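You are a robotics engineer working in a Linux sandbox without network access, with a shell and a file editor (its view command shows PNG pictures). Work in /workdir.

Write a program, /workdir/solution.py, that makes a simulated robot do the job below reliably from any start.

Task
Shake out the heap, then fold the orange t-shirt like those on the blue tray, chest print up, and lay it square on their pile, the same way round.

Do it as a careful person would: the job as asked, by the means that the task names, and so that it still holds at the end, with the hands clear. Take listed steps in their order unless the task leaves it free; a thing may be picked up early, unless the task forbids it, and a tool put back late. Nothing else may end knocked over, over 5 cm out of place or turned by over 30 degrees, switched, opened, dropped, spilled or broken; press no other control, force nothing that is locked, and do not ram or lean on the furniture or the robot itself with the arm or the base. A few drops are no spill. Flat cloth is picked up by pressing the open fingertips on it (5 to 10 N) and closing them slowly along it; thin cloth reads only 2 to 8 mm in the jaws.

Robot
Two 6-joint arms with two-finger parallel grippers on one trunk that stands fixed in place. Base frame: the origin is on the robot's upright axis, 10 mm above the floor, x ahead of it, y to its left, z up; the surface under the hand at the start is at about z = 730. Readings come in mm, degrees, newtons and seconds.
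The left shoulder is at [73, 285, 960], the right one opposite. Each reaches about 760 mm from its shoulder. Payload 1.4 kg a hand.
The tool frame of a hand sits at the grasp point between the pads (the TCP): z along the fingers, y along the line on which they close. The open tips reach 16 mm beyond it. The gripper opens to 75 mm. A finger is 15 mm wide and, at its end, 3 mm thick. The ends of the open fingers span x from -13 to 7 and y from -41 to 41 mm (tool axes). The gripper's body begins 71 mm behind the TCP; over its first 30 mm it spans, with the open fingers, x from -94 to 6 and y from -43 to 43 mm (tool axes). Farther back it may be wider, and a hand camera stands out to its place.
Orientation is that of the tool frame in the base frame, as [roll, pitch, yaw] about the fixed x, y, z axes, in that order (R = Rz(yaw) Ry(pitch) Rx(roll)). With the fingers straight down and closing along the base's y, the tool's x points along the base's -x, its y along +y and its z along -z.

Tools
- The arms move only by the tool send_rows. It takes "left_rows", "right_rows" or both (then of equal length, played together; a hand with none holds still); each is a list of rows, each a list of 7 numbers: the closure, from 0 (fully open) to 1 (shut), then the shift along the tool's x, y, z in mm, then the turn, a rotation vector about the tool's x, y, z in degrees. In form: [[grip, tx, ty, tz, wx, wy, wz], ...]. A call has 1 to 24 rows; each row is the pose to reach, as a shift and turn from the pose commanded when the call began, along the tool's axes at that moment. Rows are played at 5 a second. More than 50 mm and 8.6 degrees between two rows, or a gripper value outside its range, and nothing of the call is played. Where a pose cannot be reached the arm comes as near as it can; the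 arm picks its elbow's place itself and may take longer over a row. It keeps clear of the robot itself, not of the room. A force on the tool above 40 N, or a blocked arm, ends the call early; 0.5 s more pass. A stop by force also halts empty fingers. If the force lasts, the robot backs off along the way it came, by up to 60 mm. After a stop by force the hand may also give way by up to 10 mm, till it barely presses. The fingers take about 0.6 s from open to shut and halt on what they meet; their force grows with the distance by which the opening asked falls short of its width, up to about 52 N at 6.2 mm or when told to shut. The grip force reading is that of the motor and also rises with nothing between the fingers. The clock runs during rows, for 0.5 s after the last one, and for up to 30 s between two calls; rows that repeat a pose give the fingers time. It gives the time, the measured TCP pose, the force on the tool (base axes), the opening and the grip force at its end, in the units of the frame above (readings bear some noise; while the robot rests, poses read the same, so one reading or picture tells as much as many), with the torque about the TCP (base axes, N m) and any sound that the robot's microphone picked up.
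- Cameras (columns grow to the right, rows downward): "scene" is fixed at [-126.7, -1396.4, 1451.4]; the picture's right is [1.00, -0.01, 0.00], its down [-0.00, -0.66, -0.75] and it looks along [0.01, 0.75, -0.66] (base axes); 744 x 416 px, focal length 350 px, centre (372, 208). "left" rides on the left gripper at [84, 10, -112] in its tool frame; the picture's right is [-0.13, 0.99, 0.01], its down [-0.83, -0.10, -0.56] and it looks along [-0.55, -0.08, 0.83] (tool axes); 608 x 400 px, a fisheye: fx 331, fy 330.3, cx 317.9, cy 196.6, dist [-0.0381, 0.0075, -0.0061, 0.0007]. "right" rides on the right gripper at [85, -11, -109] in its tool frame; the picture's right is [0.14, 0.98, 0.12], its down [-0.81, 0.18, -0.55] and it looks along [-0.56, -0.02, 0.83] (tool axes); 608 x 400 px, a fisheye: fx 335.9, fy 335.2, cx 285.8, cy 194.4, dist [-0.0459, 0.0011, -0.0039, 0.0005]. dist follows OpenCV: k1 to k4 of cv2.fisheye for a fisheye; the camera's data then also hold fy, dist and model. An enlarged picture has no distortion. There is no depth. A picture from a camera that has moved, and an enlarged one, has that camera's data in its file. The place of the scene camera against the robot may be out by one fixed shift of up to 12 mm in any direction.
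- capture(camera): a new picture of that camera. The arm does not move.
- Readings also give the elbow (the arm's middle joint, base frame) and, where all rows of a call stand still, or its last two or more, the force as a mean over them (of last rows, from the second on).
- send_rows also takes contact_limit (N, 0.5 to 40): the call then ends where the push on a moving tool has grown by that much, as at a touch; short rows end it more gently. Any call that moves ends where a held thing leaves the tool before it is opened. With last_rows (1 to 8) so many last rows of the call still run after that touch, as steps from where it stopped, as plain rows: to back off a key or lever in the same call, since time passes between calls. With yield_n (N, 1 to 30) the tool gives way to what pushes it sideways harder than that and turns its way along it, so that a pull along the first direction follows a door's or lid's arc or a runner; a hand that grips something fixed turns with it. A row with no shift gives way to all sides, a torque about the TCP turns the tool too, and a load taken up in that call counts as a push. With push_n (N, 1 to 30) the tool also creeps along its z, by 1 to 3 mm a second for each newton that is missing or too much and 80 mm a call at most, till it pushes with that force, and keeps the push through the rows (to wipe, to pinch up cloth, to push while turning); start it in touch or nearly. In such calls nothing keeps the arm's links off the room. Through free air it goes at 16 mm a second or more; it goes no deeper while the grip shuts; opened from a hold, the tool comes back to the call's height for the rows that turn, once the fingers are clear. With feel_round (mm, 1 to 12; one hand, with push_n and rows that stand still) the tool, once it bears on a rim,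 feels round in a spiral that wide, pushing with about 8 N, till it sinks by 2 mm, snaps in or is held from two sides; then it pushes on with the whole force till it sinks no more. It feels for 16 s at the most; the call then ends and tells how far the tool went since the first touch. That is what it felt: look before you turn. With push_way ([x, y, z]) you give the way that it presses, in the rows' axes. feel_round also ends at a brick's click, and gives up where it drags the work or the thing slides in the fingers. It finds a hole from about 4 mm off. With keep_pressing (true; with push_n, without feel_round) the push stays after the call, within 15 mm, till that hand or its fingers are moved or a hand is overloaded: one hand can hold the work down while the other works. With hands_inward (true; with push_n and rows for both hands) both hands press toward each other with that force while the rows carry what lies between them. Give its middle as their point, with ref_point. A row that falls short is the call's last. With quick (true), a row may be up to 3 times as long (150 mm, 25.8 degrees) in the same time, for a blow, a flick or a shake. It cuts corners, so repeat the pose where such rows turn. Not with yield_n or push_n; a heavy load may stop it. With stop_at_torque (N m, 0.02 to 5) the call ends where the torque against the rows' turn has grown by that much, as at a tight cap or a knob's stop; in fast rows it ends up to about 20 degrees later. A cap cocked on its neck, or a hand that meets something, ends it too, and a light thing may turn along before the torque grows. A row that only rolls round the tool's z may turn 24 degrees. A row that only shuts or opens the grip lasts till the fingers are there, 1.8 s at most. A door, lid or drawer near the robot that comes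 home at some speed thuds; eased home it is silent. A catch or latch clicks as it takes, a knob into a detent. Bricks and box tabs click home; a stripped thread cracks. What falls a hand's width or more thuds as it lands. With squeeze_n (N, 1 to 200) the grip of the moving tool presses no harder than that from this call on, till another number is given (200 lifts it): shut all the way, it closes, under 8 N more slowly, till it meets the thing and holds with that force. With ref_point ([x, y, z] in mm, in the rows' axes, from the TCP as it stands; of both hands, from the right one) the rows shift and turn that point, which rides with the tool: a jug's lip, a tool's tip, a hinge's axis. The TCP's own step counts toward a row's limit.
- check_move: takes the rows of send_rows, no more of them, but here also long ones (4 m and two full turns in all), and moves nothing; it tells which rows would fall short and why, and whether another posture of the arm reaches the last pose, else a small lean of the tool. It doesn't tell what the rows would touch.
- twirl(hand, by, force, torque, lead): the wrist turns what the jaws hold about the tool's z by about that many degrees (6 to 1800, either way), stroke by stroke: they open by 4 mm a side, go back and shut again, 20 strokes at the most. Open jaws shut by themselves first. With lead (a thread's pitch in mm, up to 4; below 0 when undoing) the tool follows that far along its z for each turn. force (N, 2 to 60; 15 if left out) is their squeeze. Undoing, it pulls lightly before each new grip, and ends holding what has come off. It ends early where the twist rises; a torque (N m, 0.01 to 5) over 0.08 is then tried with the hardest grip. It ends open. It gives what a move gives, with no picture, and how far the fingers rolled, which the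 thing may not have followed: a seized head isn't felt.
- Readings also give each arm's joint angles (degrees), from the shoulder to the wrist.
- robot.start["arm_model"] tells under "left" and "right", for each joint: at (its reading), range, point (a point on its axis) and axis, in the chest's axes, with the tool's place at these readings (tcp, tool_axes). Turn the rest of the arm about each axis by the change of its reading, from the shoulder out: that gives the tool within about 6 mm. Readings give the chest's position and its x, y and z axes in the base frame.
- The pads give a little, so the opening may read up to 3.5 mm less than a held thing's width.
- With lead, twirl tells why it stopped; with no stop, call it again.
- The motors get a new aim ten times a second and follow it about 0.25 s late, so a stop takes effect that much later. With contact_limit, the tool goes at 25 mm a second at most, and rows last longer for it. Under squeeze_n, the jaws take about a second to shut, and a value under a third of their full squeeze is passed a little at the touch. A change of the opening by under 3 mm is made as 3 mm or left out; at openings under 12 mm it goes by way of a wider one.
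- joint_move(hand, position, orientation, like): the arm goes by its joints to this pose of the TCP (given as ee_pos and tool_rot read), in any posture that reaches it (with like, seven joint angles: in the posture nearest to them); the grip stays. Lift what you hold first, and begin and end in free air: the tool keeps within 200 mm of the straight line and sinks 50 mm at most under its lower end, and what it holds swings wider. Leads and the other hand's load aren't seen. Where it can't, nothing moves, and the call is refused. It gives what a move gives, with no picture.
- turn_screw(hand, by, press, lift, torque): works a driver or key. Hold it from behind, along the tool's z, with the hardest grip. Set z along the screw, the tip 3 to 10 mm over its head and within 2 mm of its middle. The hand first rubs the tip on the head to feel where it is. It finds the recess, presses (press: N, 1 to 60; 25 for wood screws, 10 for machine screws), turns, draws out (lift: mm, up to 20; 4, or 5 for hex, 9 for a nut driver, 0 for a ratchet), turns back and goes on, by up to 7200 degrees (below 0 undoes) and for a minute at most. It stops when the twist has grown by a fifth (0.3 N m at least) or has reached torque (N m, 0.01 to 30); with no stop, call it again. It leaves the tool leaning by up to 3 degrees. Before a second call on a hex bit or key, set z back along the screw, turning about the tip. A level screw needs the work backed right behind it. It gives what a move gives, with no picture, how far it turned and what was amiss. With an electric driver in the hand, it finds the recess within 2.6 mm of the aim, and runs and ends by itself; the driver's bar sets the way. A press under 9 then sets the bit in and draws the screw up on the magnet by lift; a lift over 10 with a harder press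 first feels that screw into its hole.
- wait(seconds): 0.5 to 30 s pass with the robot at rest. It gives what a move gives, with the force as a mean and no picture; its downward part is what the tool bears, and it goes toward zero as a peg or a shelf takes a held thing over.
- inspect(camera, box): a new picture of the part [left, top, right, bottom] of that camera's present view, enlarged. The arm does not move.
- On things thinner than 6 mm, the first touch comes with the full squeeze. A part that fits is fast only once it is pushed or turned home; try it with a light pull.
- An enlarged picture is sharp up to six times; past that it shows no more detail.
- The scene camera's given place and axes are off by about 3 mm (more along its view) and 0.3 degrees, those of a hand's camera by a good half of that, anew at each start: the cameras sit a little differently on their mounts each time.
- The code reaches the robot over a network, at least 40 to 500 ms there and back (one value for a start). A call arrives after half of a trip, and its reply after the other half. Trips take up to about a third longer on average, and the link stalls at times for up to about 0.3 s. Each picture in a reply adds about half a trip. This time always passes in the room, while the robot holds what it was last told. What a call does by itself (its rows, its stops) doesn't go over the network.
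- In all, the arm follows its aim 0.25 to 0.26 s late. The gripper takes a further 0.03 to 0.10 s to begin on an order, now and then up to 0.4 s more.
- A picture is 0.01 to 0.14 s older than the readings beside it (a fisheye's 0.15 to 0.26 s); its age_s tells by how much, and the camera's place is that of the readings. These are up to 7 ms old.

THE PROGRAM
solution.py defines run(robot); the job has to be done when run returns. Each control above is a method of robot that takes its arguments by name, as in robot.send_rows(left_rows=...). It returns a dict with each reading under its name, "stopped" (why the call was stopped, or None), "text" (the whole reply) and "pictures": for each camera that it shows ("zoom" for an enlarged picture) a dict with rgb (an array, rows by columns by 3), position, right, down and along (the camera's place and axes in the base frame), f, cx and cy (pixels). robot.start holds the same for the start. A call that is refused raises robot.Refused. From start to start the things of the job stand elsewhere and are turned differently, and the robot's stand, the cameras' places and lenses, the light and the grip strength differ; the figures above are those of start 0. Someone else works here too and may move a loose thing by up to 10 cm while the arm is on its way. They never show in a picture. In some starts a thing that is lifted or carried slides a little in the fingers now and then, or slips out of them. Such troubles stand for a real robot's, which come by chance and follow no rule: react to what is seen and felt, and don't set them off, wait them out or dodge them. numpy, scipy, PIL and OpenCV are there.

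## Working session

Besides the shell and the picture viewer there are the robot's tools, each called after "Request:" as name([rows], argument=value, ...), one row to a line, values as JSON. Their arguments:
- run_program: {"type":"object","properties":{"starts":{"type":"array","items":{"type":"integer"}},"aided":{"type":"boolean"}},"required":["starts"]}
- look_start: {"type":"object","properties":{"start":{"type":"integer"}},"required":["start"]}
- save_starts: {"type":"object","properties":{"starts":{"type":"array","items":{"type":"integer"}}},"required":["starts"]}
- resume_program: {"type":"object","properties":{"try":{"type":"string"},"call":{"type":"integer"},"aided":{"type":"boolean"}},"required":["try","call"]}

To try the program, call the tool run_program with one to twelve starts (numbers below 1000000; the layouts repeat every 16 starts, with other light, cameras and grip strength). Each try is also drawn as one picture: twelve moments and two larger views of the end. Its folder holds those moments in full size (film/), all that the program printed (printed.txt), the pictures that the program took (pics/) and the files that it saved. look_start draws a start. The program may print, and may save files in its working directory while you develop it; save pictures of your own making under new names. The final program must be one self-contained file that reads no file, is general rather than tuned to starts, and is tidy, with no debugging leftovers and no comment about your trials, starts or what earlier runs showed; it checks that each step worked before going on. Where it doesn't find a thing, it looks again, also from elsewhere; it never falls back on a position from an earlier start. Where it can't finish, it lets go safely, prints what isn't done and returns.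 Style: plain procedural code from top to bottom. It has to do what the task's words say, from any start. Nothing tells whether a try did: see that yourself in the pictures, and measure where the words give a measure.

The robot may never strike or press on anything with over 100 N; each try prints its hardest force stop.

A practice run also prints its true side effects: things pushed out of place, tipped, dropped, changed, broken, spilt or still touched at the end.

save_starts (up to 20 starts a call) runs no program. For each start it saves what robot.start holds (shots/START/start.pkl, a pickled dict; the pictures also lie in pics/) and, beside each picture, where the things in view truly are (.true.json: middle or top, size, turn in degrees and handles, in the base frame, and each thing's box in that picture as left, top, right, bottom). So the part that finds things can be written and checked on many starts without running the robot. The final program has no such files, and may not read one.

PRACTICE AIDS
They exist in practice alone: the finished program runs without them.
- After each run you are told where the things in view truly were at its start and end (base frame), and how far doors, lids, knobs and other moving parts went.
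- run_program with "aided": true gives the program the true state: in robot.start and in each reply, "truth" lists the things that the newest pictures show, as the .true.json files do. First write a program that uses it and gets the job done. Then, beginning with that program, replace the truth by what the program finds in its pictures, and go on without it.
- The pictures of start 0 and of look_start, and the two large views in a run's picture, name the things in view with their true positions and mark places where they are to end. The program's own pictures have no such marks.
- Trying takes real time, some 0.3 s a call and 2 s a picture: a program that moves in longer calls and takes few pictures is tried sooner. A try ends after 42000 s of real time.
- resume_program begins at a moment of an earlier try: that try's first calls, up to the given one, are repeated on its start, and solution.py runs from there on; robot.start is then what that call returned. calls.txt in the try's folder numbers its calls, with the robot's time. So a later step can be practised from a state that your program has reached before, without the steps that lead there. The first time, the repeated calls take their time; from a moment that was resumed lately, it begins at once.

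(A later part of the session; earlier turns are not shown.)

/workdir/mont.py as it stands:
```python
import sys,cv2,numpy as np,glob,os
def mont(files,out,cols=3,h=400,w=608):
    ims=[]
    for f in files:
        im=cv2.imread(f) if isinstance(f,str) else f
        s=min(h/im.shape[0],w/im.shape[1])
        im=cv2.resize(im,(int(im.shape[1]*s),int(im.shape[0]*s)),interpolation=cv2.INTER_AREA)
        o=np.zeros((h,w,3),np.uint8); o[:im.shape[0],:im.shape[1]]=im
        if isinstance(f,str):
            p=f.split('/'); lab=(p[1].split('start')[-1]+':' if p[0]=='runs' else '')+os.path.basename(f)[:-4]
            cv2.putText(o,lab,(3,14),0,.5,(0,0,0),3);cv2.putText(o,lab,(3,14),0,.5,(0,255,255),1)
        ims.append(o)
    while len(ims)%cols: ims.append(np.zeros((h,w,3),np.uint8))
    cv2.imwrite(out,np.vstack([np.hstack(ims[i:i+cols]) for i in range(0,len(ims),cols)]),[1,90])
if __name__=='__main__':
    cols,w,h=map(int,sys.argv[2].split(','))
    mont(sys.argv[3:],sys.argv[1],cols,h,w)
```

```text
17.6 wall 2.3 n11 left [411. 404. 968.] err [ 0.1 -0.5 -0.7] [-0.1 -0.2 -0.3] [4.0, 1.5, 0.7] 0.0 41.2 None []
17.6 wall 2.3 n11 right [ 411. -404.  968.] err [2.6 2.2 0.2] [ 0.1 -0.1  0.5] [1.8, -1.3, 0.7] 0.0 40.5 None []
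20.1 wall 1.7 n8 left [ 452.  396. 1163.] err [-0.   0.6 -0.4] [ 0.  -0.3  0. ] [0.2, -0.2, 0.1] 0.0 41.0 None []
20.1 wall 1.7 n8 right [ 452. -396. 1163.] err [-1.  -0.2  1. ] [-0.   0.2  0.2] [-4.4, 1.0, -4.2] 0.0 40.9 None []
21.9 wall 1.3 n5 left [ 454.  186. 1166.] err [ 0.5  2.2 -0.3] [-0.1 -0.2 -0.1] [3.6, -0.2, 2.3] 0.0 40.1 None []
21.9 wall 1.3 n5 right [ 454. -186. 1166.] err [0.8 0.9 1.3] [-0.1 -0.2  0.1] [-0.3, -0.5, -1.3] 0.0 41.2 None []
23.4 wall 1.2 n3 left [ 388.  202. 1197.] err [ 1.3 -0.4 -0.8] [ 0.1  0.3 -0.3] [3.2, 0.4, 4.0] 0.0 40.8 None []
23.4 wall 1.2 n3 right [ 388. -202. 1197.] err [-1.6  2.6 -1.9] [-0.3  0.1  0. ] [-1.8, 1.4, -2.3] 0.0 41.1 None []
25.0 wall 1.1 n13 right [ 498. -322.  948.] err [-77.8 110.2 211.8] [ 29.7  -8.5 -75.4] [-5.5, 0.1, -5.1] 75.0 0.1 None []
T1 1799046639.2782109
26.2 wall 0.9 n3 right [ 501. -322.  815.] err [-27.1 139.2 229.2] [ 29.7  -8.7 -75.4] [0.3, -0.2, 0.5] 75.0 0.0 None []
27.4 wall 1.0 n3 right [ 501. -322.  950.] err [-80.1 103.5 208.1] [ 29.5  -8.7 -75.7] [-4.3, -0.7, -4.2] 75.0 0.1 None []
wait 28.5 0.7725570201873779
wait 29.6 0.7507712841033936
wait 30.7 1.0058021545410156
wait 31.8 0.777754545211792
T2 1799046644.5209715

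start 5: the program ran to its end; ended at 35 s after 40 calls; force stops 0; side effects: none; picture: runs/004_start5/film.png
truly, at the start (base frame, mm): orange t-shirt middle [385.0, -303.0, 770.0], its own corners (two of the hem, then the upper outer ends) [[320.0, -363.0, 732.0], [351.0, -338.0, 732.0], [438.0, -392.0, 732.0], [382.0, -371.0, 732.0]], the middle of its top edge [446.0, -245.0, 773.0], 12% lying open; folded orange t-shirt middle [512.0, 331.0, 763.0]; folded orange t-shirt middle [508.0, 324.0, 744.0]; shirt tray middle [513.0, 327.0, 737.0], turned -80.0 degrees
truly, at the end (base frame, mm): orange t-shirt middle [385.0, -303.0, 769.0], its own corners (two of the hem, then the upper outer ends) [[320.0, -363.0, 732.0], [351.0, -338.0, 732.0], [438.0, -392.0, 732.0], [382.0, -371.0, 732.0]], the middle of its top edge [447.0, -244.0, 772.0], 13% lying open
2.1] [-0.4 -0.   0.2] [2.5, -0.5, 2.9] 0.0 42.1 None []
5.9 wall 2.5 n13 right [ 388. -398. 1197.] err [-0.5  0.7 -1.9] [ 0.3 -0.   0. ] [-2.1, 0.3, -3.4] 0.0 40.7 None []
8.0 wall 1.3 n5 left [ 460.  207. 1162.] err [ 0.1 -1.6  3.6] [-0.2 -0.9  0.3] [-4.0, 0.9, -4.6] 0.0 42.4 None []
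8.0 wall 1.3 n5 right [ 460. -207. 1162.] err [-3.  0.  1.] [-0.2  0.  -0.1] [-0.8, -1.0, -1.2] 0.0 40.8 None []
10.1 wall 1.5 n5 left [ 500.  422. 1103.] err [ 0.2  1.  -2.9] [-0.1 -0.2 -0.5] [-2.6, -1.0, -2.4] 0.0 42.5 None []
10.1 wall 1.5 n5 right [ 500. -422. 1103.] err [0.7 3.7 1.9] [-0.  -0.2  0.3] [4.2, -1.4, 4.4] 0.0 40.8 None []
12.3 wall 1.6 n5 left [481. 220. 994.] err [ 3.2 -2.1 -1.5] [-0.3 -0.3  0.1] [-5.5, 0.5, -3.4] 0.0 42.3 None []
12.3 wall 1.6 n5 right [ 481. -220.  994.] err [-0.3  1.4  2.9] [ 0.2 -0.3  0. ] [0.6, -0.8, 0.2] 0.0 40.5 None []
14.9 wall 1.7 n6 left [ 606.  190. 1011.] err [ 0.5 -1.6  1.9] [ 0.3 -0.1 -0.1] [4.0, -1.7, 2.8] 0.0 42.5 None []
14.9 wall 1.7 n6 right [ 606. -190. 1011.] err [-1.3  1.9  1.5] [-0.2 -0.1  0.1] [7.2, 1.4, 2.9] 0.0 40.8 None []
18.1 wall 2.3 n11 left [411. 404. 968.] err [2.  0.2 0.6] [-0.3  0.2 -0.5] [1.9, 0.0, 0.5] 0.0 42.2 None []
18.1 wall 2.3 n11 right [ 411. -404.  968.] err [ 0.9  1.5 -0.1] [ 0.1 -0.   0.5] [2.7, -0.9, 1.3] 0.0 40.9 None []
20.9 wall 1.9 n8 left [ 452.  396. 1163.] err [-0.8 -0.7 -0.6] [ 0.  -0.1 -0.3] [0.6, 0.1, -0.1] 0.0 41.6 None []
20.9 wall 1.9 n8 right [ 452. -396. 1163.] err [ 2.3 -0.7 -0.3] [-0.1  0.1  0.1] [-1.5, 0.1, -2.8] 0.0 40.7 None []
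22.9 wall 1.4 n5 left [ 454.  186. 1166.] err [-1.9 -3.1  1.9] [-0.1 -0.6 -0. ] [-1.9, 0.7, -1.7] 0.0 41.8 None []
22.9 wall 1.4 n5 right [ 454. -186. 1166.] err [-2.   1.6 -1.3] [-0.3 -0.1  0.2] [-3.3, -1.3, -3.1] 0.0 40.9 None []
24.5 wall 1.1 n3 left [ 388.  202. 1197.] err [-0.2 -2.8  0.6] [ 0.3  0.2 -0.5] [2.0, -1.7, 2.6] 0.0 42.3 None []
24.5 wall 1.1 n3 right [ 388. -202. 1197.] err [ 2.4 -1.  -0.1] [-0.3 -0.  -0.1] [2.6, -0.2, 3.8] 0.0 40.5 None []
28.4 wall 2.5 n13 right [ 385. -303.  950.] err [-0.2  1.4  1.6] [-0.  -0.3 -0.4] [2.9, -0.5, 1.9] 74.9 0.1 None []
T1 1799046678.720613
29.6 wall 14.4 n3 right [ 385. -303.  815.] err [3.1 2.4 5.5] [-0.  -0.5 -0.1] [1.1, 0.4, 2.2] 74.9 0.0 None []
30.8 wall 21.5 n3 right [ 385. -303.  950.] err [ 1.5  1.8 -4. ] [-0.   0.5  0. ] [-2.9, 0.1, -1.6] 74.9 0.0 None []
wait 32.0 11.34509801864624
wait 33.1 0.7229812145233154
wait 34.2 0.7064797878265381
wait 35.4 0.6925384998321533
T2 1799046728.1595616

start 6: the program ran to its end; ended at 51 s after 40 calls; force stops 0; side effects: none; picture: runs/004_start6/film.png
truly, at the start (base frame, mm): orange t-shirt middle [499.0, -289.0, 779.0], its own corners (two of the hem, then the upper outer ends) [[580.0, -201.0, 743.0], [562.0, -234.0, 743.0], [434.0, -186.0, 771.0], [498.0, -181.0, 742.0]], the middle of its top edge [444.0, -344.0, 789.0], 15% lying open
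truly, at the end (base frame, mm): orange t-shirt middle [499.0, -289.0, 779.0], its own corners (two of the hem, then the upper outer ends) [[580.0, -201.0, 743.0], [562.0, -234.0, 743.0], [434.0, -186.0, 771.0], [498.0, -181.0, 742.0]], the middle of its top edge [444.0, -344.0, 789.0], 15% lying open
, 0.2, -5.0] 0.0 43.6 None []
9.0 wall 3.6 n13 right [ 388. -398. 1197.] err [-0.9  2.3 -0.7] [ 0.1 -0.1 -0. ] [-0.5, 0.4, -1.0] 0.0 41.6 None []
12.4 wall 2.2 n5 left [ 460.  207. 1162.] err [-1.9  0.7  2.9] [ 0.2 -0.1  0. ] [-3.8, 1.8, -5.5] 0.0 43.8 None []
12.4 wall 2.2 n5 right [ 460. -207. 1162.] err [-1.3  1.5 -0.9] [ 0.  -0.5 -0.3] [-4.6, -0.7, -3.6] 0.0 41.8 None []
15.7 wall 1.8 n5 left [ 500.  422. 1103.] err [-0.1 -0.3  0.4] [ 0.1  0.2 -0.4] [-1.6, -0.9, -0.6] 0.0 43.5 None []
15.7 wall 1.8 n5 right [ 500. -422. 1103.] err [ 0.5  0.6 -0.1] [ 0.1 -0.1  0.7] [2.0, 0.6, 1.7] 0.0 41.8 None []
19.1 wall 1.6 n5 left [481. 220. 994.] err [-0.5 -1.9  0.6] [-0.  -0.5 -0.4] [5.6, -0.6, 2.6] 0.0 44.4 None []
19.1 wall 1.6 n5 right [ 481. -220.  994.] err [0.7 2.9 2.1] [ 0.1 -0.6  0.2] [4.0, 0.4, 2.5] 0.0 42.1 None []
22.8 wall 1.9 n6 left [ 606.  190. 1011.] err [-0.9 -3.1  0.8] [ 0.3 -0.2 -0.5] [-7.9, 1.3, -2.9] 0.0 43.6 None []
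22.8 wall 1.9 n6 right [ 606. -190. 1011.] err [-0.9  1.2  2. ] [-0.3 -0.5 -0.1] [-1.0, -0.1, -0.8] 0.0 41.8 None []
27.4 wall 2.6 n11 left [411. 404. 968.] err [ 2.6 -0.2 -3.2] [-0.1 -0.1 -0.2] [3.4, 1.0, 2.2] 0.0 43.5 None []
27.4 wall 2.6 n11 right [ 411. -404.  968.] err [0.7 0.7 1. ] [ 0.1 -0.   0.4] [4.8, -0.4, 0.5] 0.0 41.7 None []
31.5 wall 2.3 n8 left [ 452.  396. 1163.] err [ 0.6  0.  -1.5] [ 0.1  0.1 -0.3] [-3.6, -1.8, -3.3] 0.0 43.9 None []
31.5 wall 2.3 n8 right [ 452. -396. 1163.] err [ 5.2 -1.6  5.1] [-0.6 -1.7  0.2] [-1.3, -0.1, -0.6] 0.0 41.5 None []
34.8 wall 1.8 n5 left [ 454.  186. 1166.] err [-0.2  0.2 -0.6] [-0.4  0.  -0.7] [1.5, 0.5, 2.3] 0.0 43.9 None []
34.8 wall 1.8 n5 right [ 454. -186. 1166.] err [5.7 1.9 6.4] [ 0.4 -2.1  0.1] [-3.3, -0.5, -5.5] 0.0 42.3 None []
37.7 wall 1.3 n3 left [ 388.  202. 1197.] err [ 0.7 -1.   0.8] [ 0.4 -0.3 -0.1] [0.7, -0.9, -0.4] 0.0 44.0 None []
37.7 wall 1.3 n3 right [ 388. -202. 1197.] err [ 1.1  0.2 -1.2] [-0.1  0.1  0.3] [2.8, -0.1, 4.3] 0.0 41.9 None []
41.3 wall 1.4 n13 right [ 498. -289.  949.] err [-76.   82.5 224.5] [ 33.5  -9.2 -78.4] [2.6, -0.3, 2.3] 74.9 0.0 None []
T1 1799046626.1676824
42.9 wall 1.2 n3 right [ 499. -289.  815.] err [-30.9 119.  239.5] [ 31.9  -7.5 -79. ] [0.2, 0.1, 1.8] 74.9 0.1 None []
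44.5 wall 1.2 n3 right [ 499. -289.  950.] err [-80.9  81.  221.8] [ 32.8  -9.2 -78.7] [-4.5, 0.7, -5.0] 74.9 0.0 None []
wait 45.9 1.1111681461334229
wait 47.4 1.4221997261047363
wait 48.8 1.0540406703948975
wait 50.3 1.1118485927581787
T2 1799046633.2647932

start 7: the program ran to its end; ended at 42 s after 40 calls; force stops 0; side effects: none; picture: runs/004_start7/film.png
truly, at the start (base frame, mm): orange t-shirt middle [402.0, -309.0, 769.0], its own corners (two of the hem, then the upper outer ends) [[428.0, -239.0, 742.0], [443.0, -348.0, 734.0], [345.0, -357.0, 733.0], [503.0, -269.0, 733.0]], the middle of its top edge [369.0, -430.0, 737.0], 14% lying open; folded orange t-shirt middle [563.0, 302.0, 765.0]; folded orange t-shirt middle [556.0, 297.0, 746.0]; shirt tray middle [562.0, 297.0, 738.0], turned -99.0 degrees
truly, at the end (base frame, mm): orange t-shirt middle [402.0, -309.0, 769.0], its own corners (two of the hem, then the upper outer ends) [[428.0, -239.0, 742.0], [443.0, -348.0, 734.0], [345.0, -357.0, 733.0], [503.0, -268.0, 733.0]], the middle of its top edge [368.0, -431.0, 737.0], 14% lying open
] [-0.4  0.2  0.1] [-1.4, -1.0, -1.3] 0.0 40.3 None []
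6.5 wall 3.0 n13 right [ 388. -398. 1197.] err [-1.8  0.2  0.3] [ 0.5 -0.  -0.4] [0.2, -0.3, -0.7] 0.0 40.3 None []
9.1 wall 1.5 n5 left [ 460.  207. 1162.] err [-1.1  1.4  0.7] [0.1 0.1 0.3] [4.2, -0.8, 6.1] 0.0 39.8 None []
9.1 wall 1.5 n5 right [ 460. -207. 1162.] err [ 1.8 -2.4  1.7] [-0.1 -0.1 -0.5] [-4.7, -0.9, -5.3] 0.0 40.7 None []
11.8 wall 1.7 n5 left [ 500.  422. 1103.] err [-0.9  0.  -1.1] [-0.1 -0.  -0.3] [4.8, 0.3, 4.2] 0.0 40.2 None []
11.8 wall 1.7 n5 right [ 500. -422. 1103.] err [1.8 1.9 2.3] [-0.  -0.1  0.5] [-0.6, -0.1, -0.4] 0.0 40.8 None []
14.5 wall 1.9 n5 left [481. 220. 994.] err [-1.8  0.1 -0.3] [-0.1 -0.1 -0.3] [-5.7, 2.0, -3.5] 0.0 39.9 None []
14.5 wall 1.9 n5 right [ 481. -220.  994.] err [0.5 0.3 0.9] [ 0.  -0.2  0.4] [2.6, 0.4, 1.4] 0.0 40.3 None []
17.5 wall 2.0 n6 left [ 606.  190. 1011.] err [-1.5 -2.8 -0.9] [ 0.3  0.2 -0.3] [-6.7, 1.5, -3.0] 0.0 40.2 None []
17.5 wall 2.0 n6 right [ 606. -190. 1011.] err [ 1.  -0.4  1.2] [-0.3 -0.2  0.1] [2.0, -0.3, -0.1] 0.0 40.3 None []
21.3 wall 2.6 n11 left [411. 404. 968.] err [ 4.4 -0.5 -0.2] [-0.1 -0.1 -0.4] [-2.5, 0.3, -1.8] 0.0 40.3 None []
21.3 wall 2.6 n11 right [ 411. -404.  968.] err [ 1.1 -1.4 -0. ] [0.2 0.2 0.4] [-1.6, 0.6, -1.0] 0.0 40.3 None []
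24.4 wall 2.1 n8 left [ 452.  396. 1163.] err [-0.5 -1.  -4.4] [-0.   0.4 -0.2] [-3.3, -1.2, -4.4] 0.0 40.6 None []
24.4 wall 2.1 n8 right [ 452. -396. 1163.] err [ 1.5 -1.2 -2. ] [0.1 0.3 0.2] [-2.2, 0.9, -4.7] 0.0 40.7 None []
27.1 wall 1.7 n5 left [ 454.  186. 1166.] err [-2.  -0.2  0.7] [-0.2  0.  -0.4] [0.7, 0.4, 1.5] 0.0 39.5 None []
27.1 wall 1.7 n5 right [ 454. -186. 1166.] err [-3.  -0.5 -5.1] [-0.   0.6  0. ] [-4.3, 0.5, -4.2] 0.0 41.2 None []
29.4 wall 1.4 n3 left [ 388.  202. 1197.] err [ 1.3 -1.9  2.2] [ 0.2 -0.2  0.1] [-0.9, -0.3, -0.7] 0.0 40.0 None []
29.4 wall 1.4 n3 right [ 388. -202. 1197.] err [-1.9  0.2 -2. ] [-0.3  0.2  0.2] [-1.0, 1.0, -2.1] 0.0 40.9 None []
33.9 wall 3.2 n13 right [ 402. -309.  950.] err [-2.2  2.2  2.1] [ 0.1 -0.5 -0.2] [4.0, 0.1, 1.8] 75.1 0.0 None []
T1 1799046585.2891443
35.5 wall 19.7 n3 right [ 402. -309.  815.] err [-1.4 -1.6  0.9] [ 0.2 -0.6 -0.2] [-1.5, 0.6, 1.2] 75.1 0.2 None []
36.8 wall 51.0 n3 right [ 402. -309.  950.] err [-3.4 -0.5 -3.6] [ 0.2  0.5 -0. ] [-1.2, 1.0, -1.5] 75.1 0.1 None []
wait 38.0 20.71830105781555
wait 39.3 0.8292675018310547
wait 40.5 0.769834041595459
wait 41.8 1.5285749435424805
T2 1799046679.851734

start 8: the program ran to its end; ended at 45 s after 40 calls; force stops 0; side effects: none; picture: runs/004_start8/film.png
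truly, at the start (base frame, mm): orange t-shirt middle [465.0, -265.0, 773.0], its own corners (two of the hem, then the upper outer ends) [[511.0, -357.0, 734.0], [525.0, -306.0, 744.0], [573.0, -355.0, 739.0], [400.0, -364.0, 733.0]], the middle of its top edge [483.0, -170.0, 736.0], 13% lying open; folded orange t-shirt middle [447.0, 368.0, 764.0]; folded orange t-shirt middle [442.0, 362.0, 745.0]; shirt tray middle [447.0, 364.0, 738.0], turned -85.0 degrees
truly, at the end (base frame, mm): orange t-shirt middle [465.0, -265.0, 772.0], its own corners (two of the hem, then the upper outer ends) [[511.0, -357.0, 734.0], [525.0, -306.0, 744.0], [573.0, -355.0, 740.0], [400.0, -364.0, 733.0]], the middle of its top edge [483.0, -170.0, 736.0], 13% lying open
1.3] [-0.4 -0.1  0.3] [-3.2, -0.1, -4.2] 0.0 37.5 None []
7.4 wall 2.7 n13 right [ 388. -398. 1197.] err [-0.2  0.7 -0.4] [ 0.4 -0.2  0.1] [-1.6, 0.6, -2.7] 0.0 38.8 None []
10.1 wall 1.6 n5 left [ 460.  207. 1162.] err [-0.7  2.9  0.3] [ 0.2 -0.2  0.3] [1.2, 0.0, 0.9] 0.0 37.3 None []
10.1 wall 1.6 n5 right [ 460. -207. 1162.] err [-1.  -1.6  0.2] [-0.2  0.1 -0.3] [-3.6, -1.4, -3.3] 0.0 38.2 None []
13.1 wall 1.6 n5 left [ 500.  422. 1103.] err [ 0.5 -1.8  0.9] [-0.2 -0.1 -0.6] [-6.6, -1.0, -5.0] 0.0 37.6 None []
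13.1 wall 1.6 n5 right [ 500. -422. 1103.] err [-1.8  1.4  1.4] [ 0.1 -0.2  0.3] [-5.2, 0.4, -4.8] 0.0 38.3 None []
15.8 wall 1.8 n5 left [481. 220. 994.] err [0.7 0.5 3.2] [-0.3 -0.6 -0.1] [1.6, -0.1, 0.8] 0.0 37.2 None []
15.8 wall 1.8 n5 right [ 481. -220.  994.] err [0.4 0.4 1.2] [ 0.3 -0.2  0.2] [-2.3, -1.2, -1.3] 0.0 38.1 None []
18.9 wall 1.7 n6 left [ 606.  190. 1011.] err [-0.  -0.4  2.8] [ 0.1 -0.4 -0. ] [7.1, -2.2, 2.6] 0.0 37.4 None []
18.9 wall 1.7 n6 right [ 606. -190. 1011.] err [-1.9 -0.1  1. ] [-0.4 -0.1  0.2] [-0.2, -0.4, -1.1] 0.0 38.2 None []
22.8 wall 2.5 n11 left [411. 404. 968.] err [ 1.2 -1.  -1.2] [-0.  -0.1 -0.2] [2.7, 0.8, 0.7] 0.0 37.9 None []
22.8 wall 2.5 n11 right [ 411. -404.  968.] err [ 2.8  0.7 -1. ] [0.2 0.  0.3] [2.3, -0.2, 0.7] 0.0 38.4 None []
26.1 wall 2.0 n8 left [ 452.  396. 1163.] err [ 0.6 -0.7  0. ] [ 0.1 -0.1 -0.1] [-2.9, -1.4, -3.9] 0.0 37.3 None []
26.1 wall 2.0 n8 right [ 452. -396. 1163.] err [ 1.   0.1 -1.6] [0.2 0.2 0.1] [-1.9, 0.0, -3.6] 0.0 38.9 None []
28.9 wall 1.6 n5 left [ 454.  186. 1166.] err [-0.5 -0.9  0.4] [-0.1  0.   0.1] [3.4, 0.4, 3.6] 0.0 37.9 None []
28.9 wall 1.6 n5 right [ 454. -186. 1166.] err [ 1.2  1.8 -0.4] [ 0.1 -0.2  0.4] [-1.9, -0.1, -2.8] 0.0 38.4 None []
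31.3 wall 1.3 n3 left [ 388.  202. 1197.] err [ 1.4 -2.  -1.1] [ 0.1  0.2 -0.2] [1.8, 0.4, 0.7] 0.0 37.8 None []
31.3 wall 1.3 n3 right [ 388. -202. 1197.] err [2.4 1.  0.4] [-0.1 -0.1 -0.1] [2.1, 0.5, 2.4] 0.0 38.8 None []
36.1 wall 3.1 n13 right [ 465. -265.  950.] err [-0.4 -0.2  2.6] [ 0.3 -0.3 -0.5] [4.2, -0.6, 2.3] 74.5 0.2 None []
T1 1799046652.9714737
37.8 wall 21.1 n4 right [ 465. -265.  815.] err [1.9 1.  4. ] [ 0.2 -0.2 -0.3] [0.9, 0.1, 1.2] 74.5 0.0 None []
39.2 wall 35.1 n3 right [ 465. -265.  950.] err [-0.9  1.  -2.1] [ 0.2  0.4 -0.2] [-7.2, -1.4, -2.5] 74.5 0.0 None []
wait 40.5 17.531318187713623
wait 41.9 0.7284862995147705
wait 43.1 0.7371208667755127
wait 44.4 1.300037145614624
T2 1799046729.420656

start 9: the program ran to its end; ended at 46 s after 40 calls; force stops 0; side effects: none; picture: runs/004_start9/film.png
truly, at the start (base frame, mm): orange t-shirt middle [453.0, -256.0, 781.0], its own corners (two of the hem, then the upper outer ends) [[406.0, -385.0, 736.0], [435.0, -336.0, 736.0], [514.0, -352.0, 736.0], [457.0, -337.0, 757.0]], the middle of its top edge [470.0, -202.0, 767.0], 14% lying open; folded orange t-shirt middle [522.0, 402.0, 767.0]; folded orange t-shirt middle [517.0, 396.0, 748.0]; shirt tray middle [522.0, 398.0, 740.0], turned -90.0 degrees
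truly, at the end (base frame, mm): orange t-shirt middle [454.0, -255.0, 776.0], its own corners (two of the hem, then the upper outer ends) [[406.0, -385.0, 736.0], [435.0, -336.0, 736.0], [515.0, -352.0, 736.0], [462.0, -341.0, 752.0]], the middle of its top edge [470.0, -200.0, 765.0], 14% lying open
[-0.1 -0.   0.2] [2.3, 0.0, 4.0] 0.0 42.7 None []
7.4 wall 2.8 n13 right [ 388. -398. 1197.] err [ 1.8 -0.2  0.7] [ 0.4 -0.2 -0.2] [-3.0, 0.1, -4.8] 0.0 38.5 None []
10.3 wall 1.5 n5 left [ 460.  207. 1162.] err [-2.1  2.   0.3] [0.1 0.1 0.4] [-4.9, 0.6, -3.6] 0.0 43.2 None []
10.3 wall 1.5 n5 right [ 460. -207. 1162.] err [0.7 0.1 2. ] [-0.  -0.1 -0.1] [-3.0, -0.5, -3.9] 0.0 38.8 None []
13.3 wall 1.5 n5 left [ 500.  422. 1103.] err [-1.8 -4.2  2.6] [-0.1  0.3 -0.5] [-1.8, -1.0, -0.4] 0.0 43.1 None []
13.3 wall 1.5 n5 right [ 500. -422. 1103.] err [ 1.7 -0.6  2.7] [-0.2 -0.1  0.4] [5.1, -1.4, 4.0] 0.0 38.5 None []
16.4 wall 1.7 n5 left [481. 220. 994.] err [2.7 3.8 5. ] [-0.2 -0.5 -0.1] [-1.3, 0.5, 0.5] 0.0 42.5 None []
16.4 wall 1.7 n5 right [ 481. -220.  994.] err [ 1.7 -0.9  0.2] [ 0.  -0.2  0.3] [-6.7, -1.9, -3.4] 0.0 39.0 None []
19.5 wall 2.0 n6 left [ 606.  190. 1011.] err [-2.7  4.   2.1] [ 0.4 -0.3 -0.2] [-7.8, 0.7, -2.7] 0.0 42.9 None []
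19.5 wall 2.0 n6 right [ 606. -190. 1011.] err [0.5 2.  1.3] [-0.3  0.1  0.3] [-7.1, -0.9, -3.0] 0.0 38.9 None []
23.7 wall 2.6 n11 left [411. 404. 968.] err [ 2.  -1.9 -0.8] [-0.1 -0.2 -0.4] [3.9, -0.2, 0.9] 0.0 43.4 None []
23.7 wall 2.6 n11 right [ 411. -404.  968.] err [ 1.1 -0.7 -0.8] [0.2 0.  0.4] [4.9, -1.4, 1.7] 0.0 38.6 None []
27.2 wall 2.3 n8 left [ 452.  396. 1163.] err [ 1.2 -0.4  0.2] [ 0.3 -0.1 -0.3] [-1.1, 0.1, -1.1] 0.0 42.9 None []
27.2 wall 2.3 n8 right [ 452. -396. 1163.] err [-1.8 -0.3 -1.5] [-0.  -0.1  0.1] [2.3, -1.3, 1.5] 0.0 38.3 None []
30.2 wall 1.6 n5 left [ 454.  186. 1166.] err [-0.1  0.1 -0.9] [-0.1  0.2 -0.2] [-2.2, 0.7, -1.8] 0.0 42.9 None []
30.2 wall 1.6 n5 right [ 454. -186. 1166.] err [-1.4  1.7 -0.1] [-0.1  0.   0.4] [-3.3, -1.3, -5.7] 0.0 38.9 None []
32.7 wall 1.4 n3 left [ 388.  202. 1197.] err [ 0.7  0.1 -1.7] [ 0.1  0.2 -0.2] [2.0, -0.6, 3.4] 0.0 43.3 None []
32.7 wall 1.4 n3 right [ 388. -202. 1197.] err [-0.4  1.7 -0.2] [-0.1 -0.  -0. ] [3.0, -0.1, 2.5] 0.0 39.1 None []
37.7 wall 3.4 n13 right [ 453. -256.  950.] err [-1.3  0.   0.1] [ 0.3  0.1 -0.4] [0.3, -1.0, 1.1] 74.9 0.0 None []
T1 1799046580.9226415
39.1 wall 27.6 n3 right [ 453. -256.  815.] err [1.7 3.  5.9] [ 0.4 -0.6 -0.2] [0.1, -0.2, 0.8] 74.9 0.1 None []
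40.6 wall 53.5 n3 right [ 453. -256.  950.] err [-0.9 -0.3 -3. ] [ 0.3  0.3 -0.2] [-3.7, -0.3, -2.1] 74.9 0.0 None []
wait 41.9 15.546727418899536
wait 43.2 0.8661341667175293
wait 44.5 0.9595229625701904
wait 45.9 1.5675959587097168
T2 1799046680.9549015

start 10: the program ran to its end; ended at 32 s after 40 calls; force stops 0; side effects: none; picture: runs/004_start10/film.png
truly, at the start (base frame, mm): orange t-shirt middle [410.0, -319.0, 791.0], its own corners (two of the hem, then the upper outer ends) [[483.0, -234.0, 751.0], [462.0, -268.0, 751.0], [361.0, -225.0, 761.0], [386.0, -263.0, 761.0]], the middle of its top edge [366.0, -309.0, 792.0], 13% lying open; folded orange t-shirt middle [495.0, 345.0, 781.0]; folded orange t-shirt middle [488.0, 341.0, 762.0]; shirt tray middle [494.0, 341.0, 755.0], turned -106.0 degrees
truly, at the end (base frame, mm): orange t-shirt middle [409.0, -319.0, 789.0], its own corners (two of the hem, then the upper outer ends) [[483.0, -234.0, 751.0], [462.0, -268.0, 751.0], [359.0, -226.0, 760.0], [385.0, -263.0, 761.0]], the middle of its top edge [365.0, -311.0, 793.0], 13% lying open
err [-0.7 -2.1  0.8] [-0.4 -0.2 -0.1] [-2.8, 0.6, -4.4] 0.0 39.0 None []
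5.3 wall 3.0 n13 right [ 388. -398. 1197.] err [-0.8 -0.4 -1.7] [ 0.5 -0.  -0.1] [-1.8, 0.0, -2.4] 0.0 39.2 None []
7.0 wall 1.5 n5 left [ 460.  207. 1162.] err [-0.8 -0.6  1.3] [0.2 0.1 0.3] [-3.4, 1.1, -5.3] 0.0 39.6 None []
7.0 wall 1.5 n5 right [ 460. -207. 1162.] err [-2.3 -4.1 -0.7] [-0.2  0.2  0. ] [2.4, 0.4, 2.1] 0.0 39.5 None []
8.8 wall 1.6 n5 left [ 500.  422. 1103.] err [-0.5 -3.3  0.4] [-0.  -0.4 -0.3] [-4.7, -1.4, -3.4] 0.0 39.2 None []
8.8 wall 1.6 n5 right [ 500. -422. 1103.] err [0.2 1.8 0.3] [0.2 0.4 0.3] [-1.0, 0.0, -0.1] 0.0 39.8 None []
10.9 wall 1.8 n5 left [481. 220. 994.] err [-1.1 -0.3  1.8] [ 0.  -0.1 -0.3] [-0.6, -0.7, -0.5] 0.0 39.0 None []
10.9 wall 1.8 n5 right [ 481. -220.  994.] err [-2.7  1.1  2.4] [ 0.3 -0.2  0.1] [4.3, 1.1, 1.6] 0.0 39.2 None []
12.8 wall 1.7 n6 left [ 606.  190. 1011.] err [-1.3  0.1  2.8] [ 0.3 -0.2 -0.1] [-7.3, 1.4, -2.9] 0.0 39.6 None []
12.8 wall 1.7 n6 right [ 606. -190. 1011.] err [-0.3 -2.   0.2] [-0.3 -0.2  0. ] [6.7, 1.3, 2.8] 0.0 39.1 None []
15.9 wall 2.3 n11 left [411. 404. 968.] err [ 2.  -1.3  0.5] [ 0.1 -0.3 -0.4] [1.3, 0.1, 0.8] 0.0 39.6 None []
15.9 wall 2.3 n11 right [ 411. -404.  968.] err [ 3.   1.6 -0.9] [ 0.1 -0.3  0.3] [-2.9, 1.1, -0.3] 0.0 39.7 None []
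18.2 wall 1.8 n8 left [ 452.  396. 1163.] err [ 1.  -0.4  0. ] [ 0.  -0.1 -0.3] [1.0, -0.1, 2.0] 0.0 39.1 None []
18.2 wall 1.8 n8 right [ 452. -396. 1163.] err [ 0.5 -0.4 -2.2] [-0.1  0.1  0.2] [-3.2, 1.4, -4.8] 0.0 39.1 None []
20.2 wall 1.8 n5 left [ 454.  186. 1166.] err [-1.8 -1.3 -0.7] [-0.1 -0.1 -0.1] [1.3, 0.2, 1.5] 0.0 40.3 None []
20.2 wall 1.8 n5 right [ 454. -186. 1166.] err [0.2 1.5 0.5] [0.2 0.1 0.4] [-1.7, -0.3, -2.0] 0.0 39.2 None []
21.6 wall 1.1 n3 left [ 388.  202. 1197.] err [ 2.4 -1.  -0.4] [ 0.1 -0.2  0.3] [2.1, 0.8, 2.0] 0.0 39.1 None []
21.6 wall 1.1 n3 right [ 388. -202. 1197.] err [2.9 0.1 0.5] [-0.4 -0.6 -0.3] [2.4, 0.5, 3.2] 0.0 39.4 None []
25.0 wall 2.6 n13 right [ 410. -319.  950.] err [0.  1.5 2.5] [ 0.1 -0.2  0. ] [5.2, -0.2, 1.7] 75.0 0.0 None []
T1 1799046582.5402706
26.4 wall 36.3 n4 right [ 410. -319.  815.] err [2.6 1.4 3.6] [ 0.2 -0.7 -0.1] [0.6, 0.5, 2.4] 75.0 0.2 None []
27.5 wall 42.5 n3 right [ 410. -319.  950.] err [-0.4  0.6 -5. ] [ 0.2  0.6 -0.1] [-3.4, 0.1, -2.2] 75.0 0.0 None []
wait 28.6 23.234327793121338
wait 29.6 0.7354519367218018
wait 30.6 0.7571694850921631
wait 31.7 0.8085520267486572
T2 1799046686.951571

start 11: the program ran to its end; ended at 48 s after 40 calls; force stops 0; side effects: none; picture: runs/004_start11/film.png
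truly, at the start (base frame, mm): orange t-shirt middle [439.0, -345.0, 770.0], its own corners (two of the hem, then the upper outer ends) [[451.0, -225.0, 744.0], [483.0, -333.0, 736.0], [353.0, -290.0, 741.0], [543.0, -267.0, 736.0]], the middle of its top edge [456.0, -506.0, 741.0], 15% lying open; folded orange t-shirt middle [531.0, 365.0, 767.0]; folded orange t-shirt middle [526.0, 358.0, 748.0]; shirt tray middle [531.0, 360.0, 740.0], turned -85.0 degrees
truly, at the end (base frame, mm): orange t-shirt middle [438.0, -345.0, 770.0], its own corners (two of the hem, then the upper outer ends) [[451.0, -225.0, 744.0], [483.0, -333.0, 736.0], [353.0, -290.0, 741.0], [543.0, -267.0, 736.0]], the middle of its top edge [456.0, -506.0, 740.0], 15% lying open
0.7] [-0.3  0.1 -0.2] [-2.9, 0.4, -4.8] 0.0 37.0 None []
7.3 wall 2.9 n13 right [ 388. -398. 1197.] err [-0.6  0.9 -0.3] [ 0.5 -0.1  0.2] [-0.4, 0.6, -0.9] 0.0 36.9 None []
10.3 wall 1.6 n5 left [ 460.  207. 1162.] err [-0.8  1.6 -0.5] [ 0.2 -0.1  0.1] [0.3, 0.4, 0.9] 0.0 37.6 None []
10.3 wall 1.6 n5 right [ 460. -207. 1162.] err [-2.  -2.5  0.2] [-0.1  0.2 -0.3] [-4.7, -2.1, -5.2] 0.0 36.9 None []
13.4 wall 1.6 n5 left [ 500.  422. 1103.] err [-1.1 -0.5  0.9] [-0.1 -0.   0.1] [-5.2, -0.3, -3.6] 0.0 37.4 None []
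13.4 wall 1.6 n5 right [ 500. -422. 1103.] err [-1.4  0.5  2.1] [ 0.3 -0.1  0.3] [-1.7, 0.0, 0.9] 0.0 37.0 None []
16.4 wall 1.7 n5 left [481. 220. 994.] err [ 0.6 -1.5  2.3] [-0.2 -0.3 -0. ] [-0.8, 0.9, 0.6] 0.0 37.1 None []
16.4 wall 1.7 n5 right [ 481. -220.  994.] err [-1.8 -0.   2.7] [ 0.1 -0.5  0. ] [-1.5, -1.5, 0.4] 0.0 37.1 None []
19.6 wall 1.8 n6 left [ 606.  190. 1011.] err [-1.2  0.1  1.8] [ 0.2 -0.1  0. ] [-7.5, 0.9, -2.3] 0.0 37.2 None []
19.6 wall 1.8 n6 right [ 606. -190. 1011.] err [-2.1 -0.1  0.8] [-0.6  0.2  0.3] [-8.4, -1.4, -3.1] 0.0 37.1 None []
24.1 wall 2.5 n11 left [411. 404. 968.] err [ 0.6 -2.4 -1.7] [-0.2 -0.  -0.5] [-3.6, -0.3, -1.4] 0.0 37.2 None []
24.1 wall 2.5 n11 right [ 411. -404.  968.] err [ 3.2  1.  -0.1] [ 0.4 -0.3  0.3] [3.5, -1.2, 0.5] 0.0 37.5 None []
28.0 wall 2.3 n8 left [ 452.  396. 1163.] err [ 0.5  0.7 -2.5] [ 0.2  0.2 -0.2] [0.0, -0.2, -3.2] 0.0 37.3 None []
28.0 wall 2.3 n8 right [ 452. -396. 1163.] err [ 2.2  1.  -4.2] [0.2 0.2 0.2] [-4.7, 1.3, -5.1] 0.0 37.2 None []
31.1 wall 1.8 n5 left [ 454.  186. 1166.] err [ 1.1 -1.  -1.7] [ 0.   0.  -0.2] [-4.7, 0.3, -4.6] 0.0 36.9 None []
31.1 wall 1.8 n5 right [ 454. -186. 1166.] err [1.  0.8 1.2] [-0.  -0.1  0.3] [2.4, 0.1, 2.8] 0.0 37.0 None []
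33.9 wall 1.3 n3 left [ 388.  202. 1197.] err [ 0.9 -0.7  0.1] [ 0.3 -0.2  0.2] [2.3, -0.9, 2.9] 0.0 37.2 None []
33.9 wall 1.3 n3 right [ 388. -202. 1197.] err [ 2.2  0.4 -0.2] [ 0. -0. -0.] [3.2, 0.8, 4.1] 0.0 36.9 None []
39.1 wall 2.7 n13 right [ 439. -345.  950.] err [-1.2  2.4  2.3] [0.3 0.2 0.2] [-1.2, -0.8, -0.2] 75.1 0.1 None []
T1 1799046642.0270457
40.6 wall 17.4 n3 right [ 439. -345.  815.] err [1.3 2.  3.1] [ 0.3 -0.1  0.1] [0.1, 0.5, 1.2] 75.1 0.1 None []
42.2 wall 41.2 n3 right [ 439. -345.  950.] err [-1.8  1.9 -5.2] [0.4 0.9 0.1] [-5.0, 1.1, -3.1] 75.1 0.1 None []
wait 43.6 9.522392272949219
wait 45.0 0.9543991088867188
wait 46.4 0.9281117916107178
wait 47.8 1.410712480545044
T2 1799046713.455434

start 12: the program ran to its end; ended at 41 s after 40 calls; force stops 0; side effects: none; picture: runs/004_start12/film.png
truly, at the start (base frame, mm): orange t-shirt middle [416.0, -268.0, 781.0], its own corners (two of the hem, then the upper outer ends) [[477.0, -374.0, 754.0], [411.0, -278.0, 746.0], [537.0, -254.0, 787.0], [375.0, -372.0, 746.0]], the middle of its top edge [450.0, -163.0, 748.0], 14% lying open; folded orange t-shirt middle [532.0, 364.0, 777.0]; folded orange t-shirt middle [525.0, 360.0, 758.0]; shirt tray middle [531.0, 360.0, 751.0], turned -105.0 degrees
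truly, at the end (base frame, mm): orange t-shirt middle [416.0, -268.0, 779.0], its own corners (two of the hem, then the upper outer ends) [[477.0, -374.0, 754.0], [411.0, -278.0, 746.0], [536.0, -255.0, 788.0], [375.0, -372.0, 746.0]], the middle of its top edge [450.0, -162.0, 748.0], 14% lying open
0.  -0.3] [-0.3 -0.  -0.1] [2.1, 0.1, 3.0] 0.0 39.4 None []
6.7 wall 2.5 n13 right [ 388. -398. 1197.] err [-0.5  1.2 -1. ] [ 0.2 -0.2  0.2] [-2.7, -0.7, -4.0] 0.0 39.2 None []
9.6 wall 1.6 n5 left [ 460.  207. 1162.] err [-0.3  2.5  1.4] [ 0.2 -0.1  0.2] [1.9, -0.4, 2.2] 0.0 39.4 None []
9.6 wall 1.6 n5 right [ 460. -207. 1162.] err [ 2.1 -1.4  1.8] [-0.1 -0.3 -0.4] [5.1, 0.9, 3.5] 0.0 39.0 None []
12.1 wall 1.3 n5 left [ 500.  422. 1103.] err [0.6 0.5 2.1] [ 0.  -0.1 -0.1] [-5.0, -1.7, -4.4] 0.0 39.0 None []
12.1 wall 1.3 n5 right [ 500. -422. 1103.] err [-0.   1.1  1.7] [-0.  -0.2  0.5] [5.0, -1.1, 4.0] 0.0 39.2 None []
14.5 wall 1.6 n5 left [481. 220. 994.] err [ 0.8 -0.7  2.7] [-0.3 -0.5 -0.3] [0.7, 0.0, 1.6] 0.0 39.7 None []
14.5 wall 1.6 n5 right [ 481. -220.  994.] err [1.  1.6 2.1] [ 0.1 -0.5  0.2] [3.1, 0.6, 1.7] 0.0 39.6 None []
17.2 wall 1.4 n6 left [ 606.  190. 1011.] err [-2.6  0.4  1.8] [ 0.3  0.1 -0.3] [-8.0, 1.1, -3.5] 0.0 38.9 None []
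17.2 wall 1.4 n6 right [ 606. -190. 1011.] err [-1.4 -0.3  2.4] [-0.4  0.2  0.1] [2.9, 0.4, 2.3] 0.0 39.0 None []
20.9 wall 2.1 n11 left [411. 404. 968.] err [ 1.6 -0.4 -1.1] [-0.1 -0.1 -0.3] [-1.2, 0.3, -0.6] 0.0 39.6 None []
20.9 wall 2.1 n11 right [ 411. -404.  968.] err [ 1.2  1.7 -1. ] [ 0.  -0.1  0.2] [4.0, -1.9, 1.5] 0.0 39.7 None []
24.1 wall 2.0 n8 left [ 452.  396. 1163.] err [ 0.8 -0.4 -1.6] [ 0.1  0.  -0.4] [-3.8, -1.5, -5.2] 0.0 38.9 None []
24.1 wall 2.0 n8 right [ 452. -396. 1163.] err [ 0.6  0.2 -3.1] [-0.   0.2  0.3] [-0.5, 1.0, -2.1] 0.0 39.3 None []
26.6 wall 1.4 n5 left [ 454.  186. 1166.] err [-1.4  0.5  0.5] [-0.1  0.  -0.1] [0.7, -0.3, 0.2] 0.0 39.4 None []
26.6 wall 1.4 n5 right [ 454. -186. 1166.] err [ 0.5 -1.1  0.2] [-0.  -0.1 -0. ] [3.4, 1.8, 4.9] 0.0 39.1 None []
28.7 wall 1.0 n3 left [ 388.  202. 1197.] err [-0.3  0.4  0.4] [ 0.2  0.2 -0.2] [2.3, 0.1, 1.5] 0.0 39.4 None []
28.7 wall 1.0 n3 right [ 388. -202. 1197.] err [ 0.3  1.1 -1.2] [-0.5  0.3  0. ] [0.7, 0.9, -1.4] 0.0 39.5 None []
33.2 wall 2.5 n13 right [ 416. -268.  950.] err [0.  0.8 2. ] [ 0.2 -0.4 -0.5] [3.8, -0.1, 1.7] 74.5 0.0 None []
T1 1799046732.2006662
34.5 wall 8.8 n3 right [ 416. -268.  815.] err [0.8 0.4 4.2] [ 0.1 -0.5 -0.3] [-0.7, 0.1, 1.6] 74.5 0.0 None []
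35.9 wall 20.2 n3 right [ 416. -268.  950.] err [ 0.5 -0.3 -2.2] [ 0.   0.5 -0.3] [-2.5, -0.3, -2.1] 74.5 0.1 None []
wait 37.1 7.937486171722412
wait 38.4 0.6806178092956543
wait 39.7 0.6561465263366699
wait 40.9 0.6364450454711914
T2 1799046771.1048782
```

```bash
cd /workdir; for i in 1 2 3 4 5 6 7 8 9 10 11 12; do echo $i $(grep -h '^T[012]' runs/004_start$i/printed.txt | awk '{printf "%d ", $2-1799046478}'); done; sed -n 40,66p top.log; lscpu | grep -E 'Model name|Flags' | cut -c1-900
```

```text
1 48 99 201
2 43 93 171
3 47 97 166
4 117 161 166
5 156 200 250
6 90 148 155
7 49 107 201
8 121 174 251
9 43 102 202
10 51 104 208
11 109 164 235
12 211 254 293
1799046524
top - 07:08:44 up 16 min,  0 users,  load average: 0.08, 0.02, 0.01
Tasks: 87 total, 1 running, 86 sleep, 0 d-sleep, 0 stopped, 0 zombie
%Cpu(s):  0.0 us,  0.0 sy,  0.0 ni,100.0 id,  0.0 wa,  0.0 hi,  0.0 si,  0.0 st 
MiB Mem :   3984.7 total,   3559.0 free,    376.0 used,    264.4 buff/cache     
MiB Swap:      0.0 total,      0.0 free,      0.0 used.   3608.7 avail Mem 

  PID USER      PR  NI    VIRT    RES    SHR S  %CPU  %MEM     TIME+ COMMAND
  483 root      20   0   17716  12060   5520 S   4.9   0.3   0:02.50 python3.13
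    1 root      10 -10   67600  15016  10044 S   0.0   0.4   0:02.98 process_a+
    2 root      20   0       0      0      0 S   0.0   0.0   0:00.00 kthreadd
    3 root      20   0       0      0      0 S   0.0   0.0   0:00.00 pool_work+
    4 root       0 -20       0      0      0 I   0.0   0.0   0:00.00 kworker/R+
1799046539
top - 07:08:59 up 17 min,  0 users,  load average: 0.13, 0.03, 0.01
Tasks: 103 total, 1 running, 102 sleep, 0 d-sleep, 0 stopped, 0 zombie
%Cpu(s):  7.3 us,  4.9 sy,  0.0 ni, 85.4 id,  0.0 wa,  0.0 hi,  0.0 si,  2.4 st 
MiB Mem :   3984.7 total,   3315.9 free,    608.0 used,    277.5 buff/cache     
MiB Swap:      0.0 total,      0.0 free,      0.0 used.   3376.8 avail Mem 

  PID USER      PR  NI    VIRT    RES    SHR S  %CPU  %MEM     TIME+ COMMAND
  975 agent     20   0  407560  93872  45228 S   9.9   2.3   0:00.47 python3.13
   61 root      20   0       0      0      0 I   4.9   0.0   0:00.18 kworker/1+
  964 agent     20   0   19388  15620   8704 S   4.9   0.4   0:00.11 python3.13
  967 agent     20   0  408304  94608  45192 S   4.9   2.3   0:00.57 python3.13
    1 root      10 -10   72688  18804  10044 S   0.0   0.5   0:03.19 process_a+
1799046554bash: lscpu: command not found
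```

```bash
cd /workdir
python3 mont.py v/m.jpg 4,456,300 $(ls runs/004_start9/pics/*_right.png | tail -10) $(ls runs/004_start9/pics/*_left.png | tail -10)
```

```text
(no output)
```

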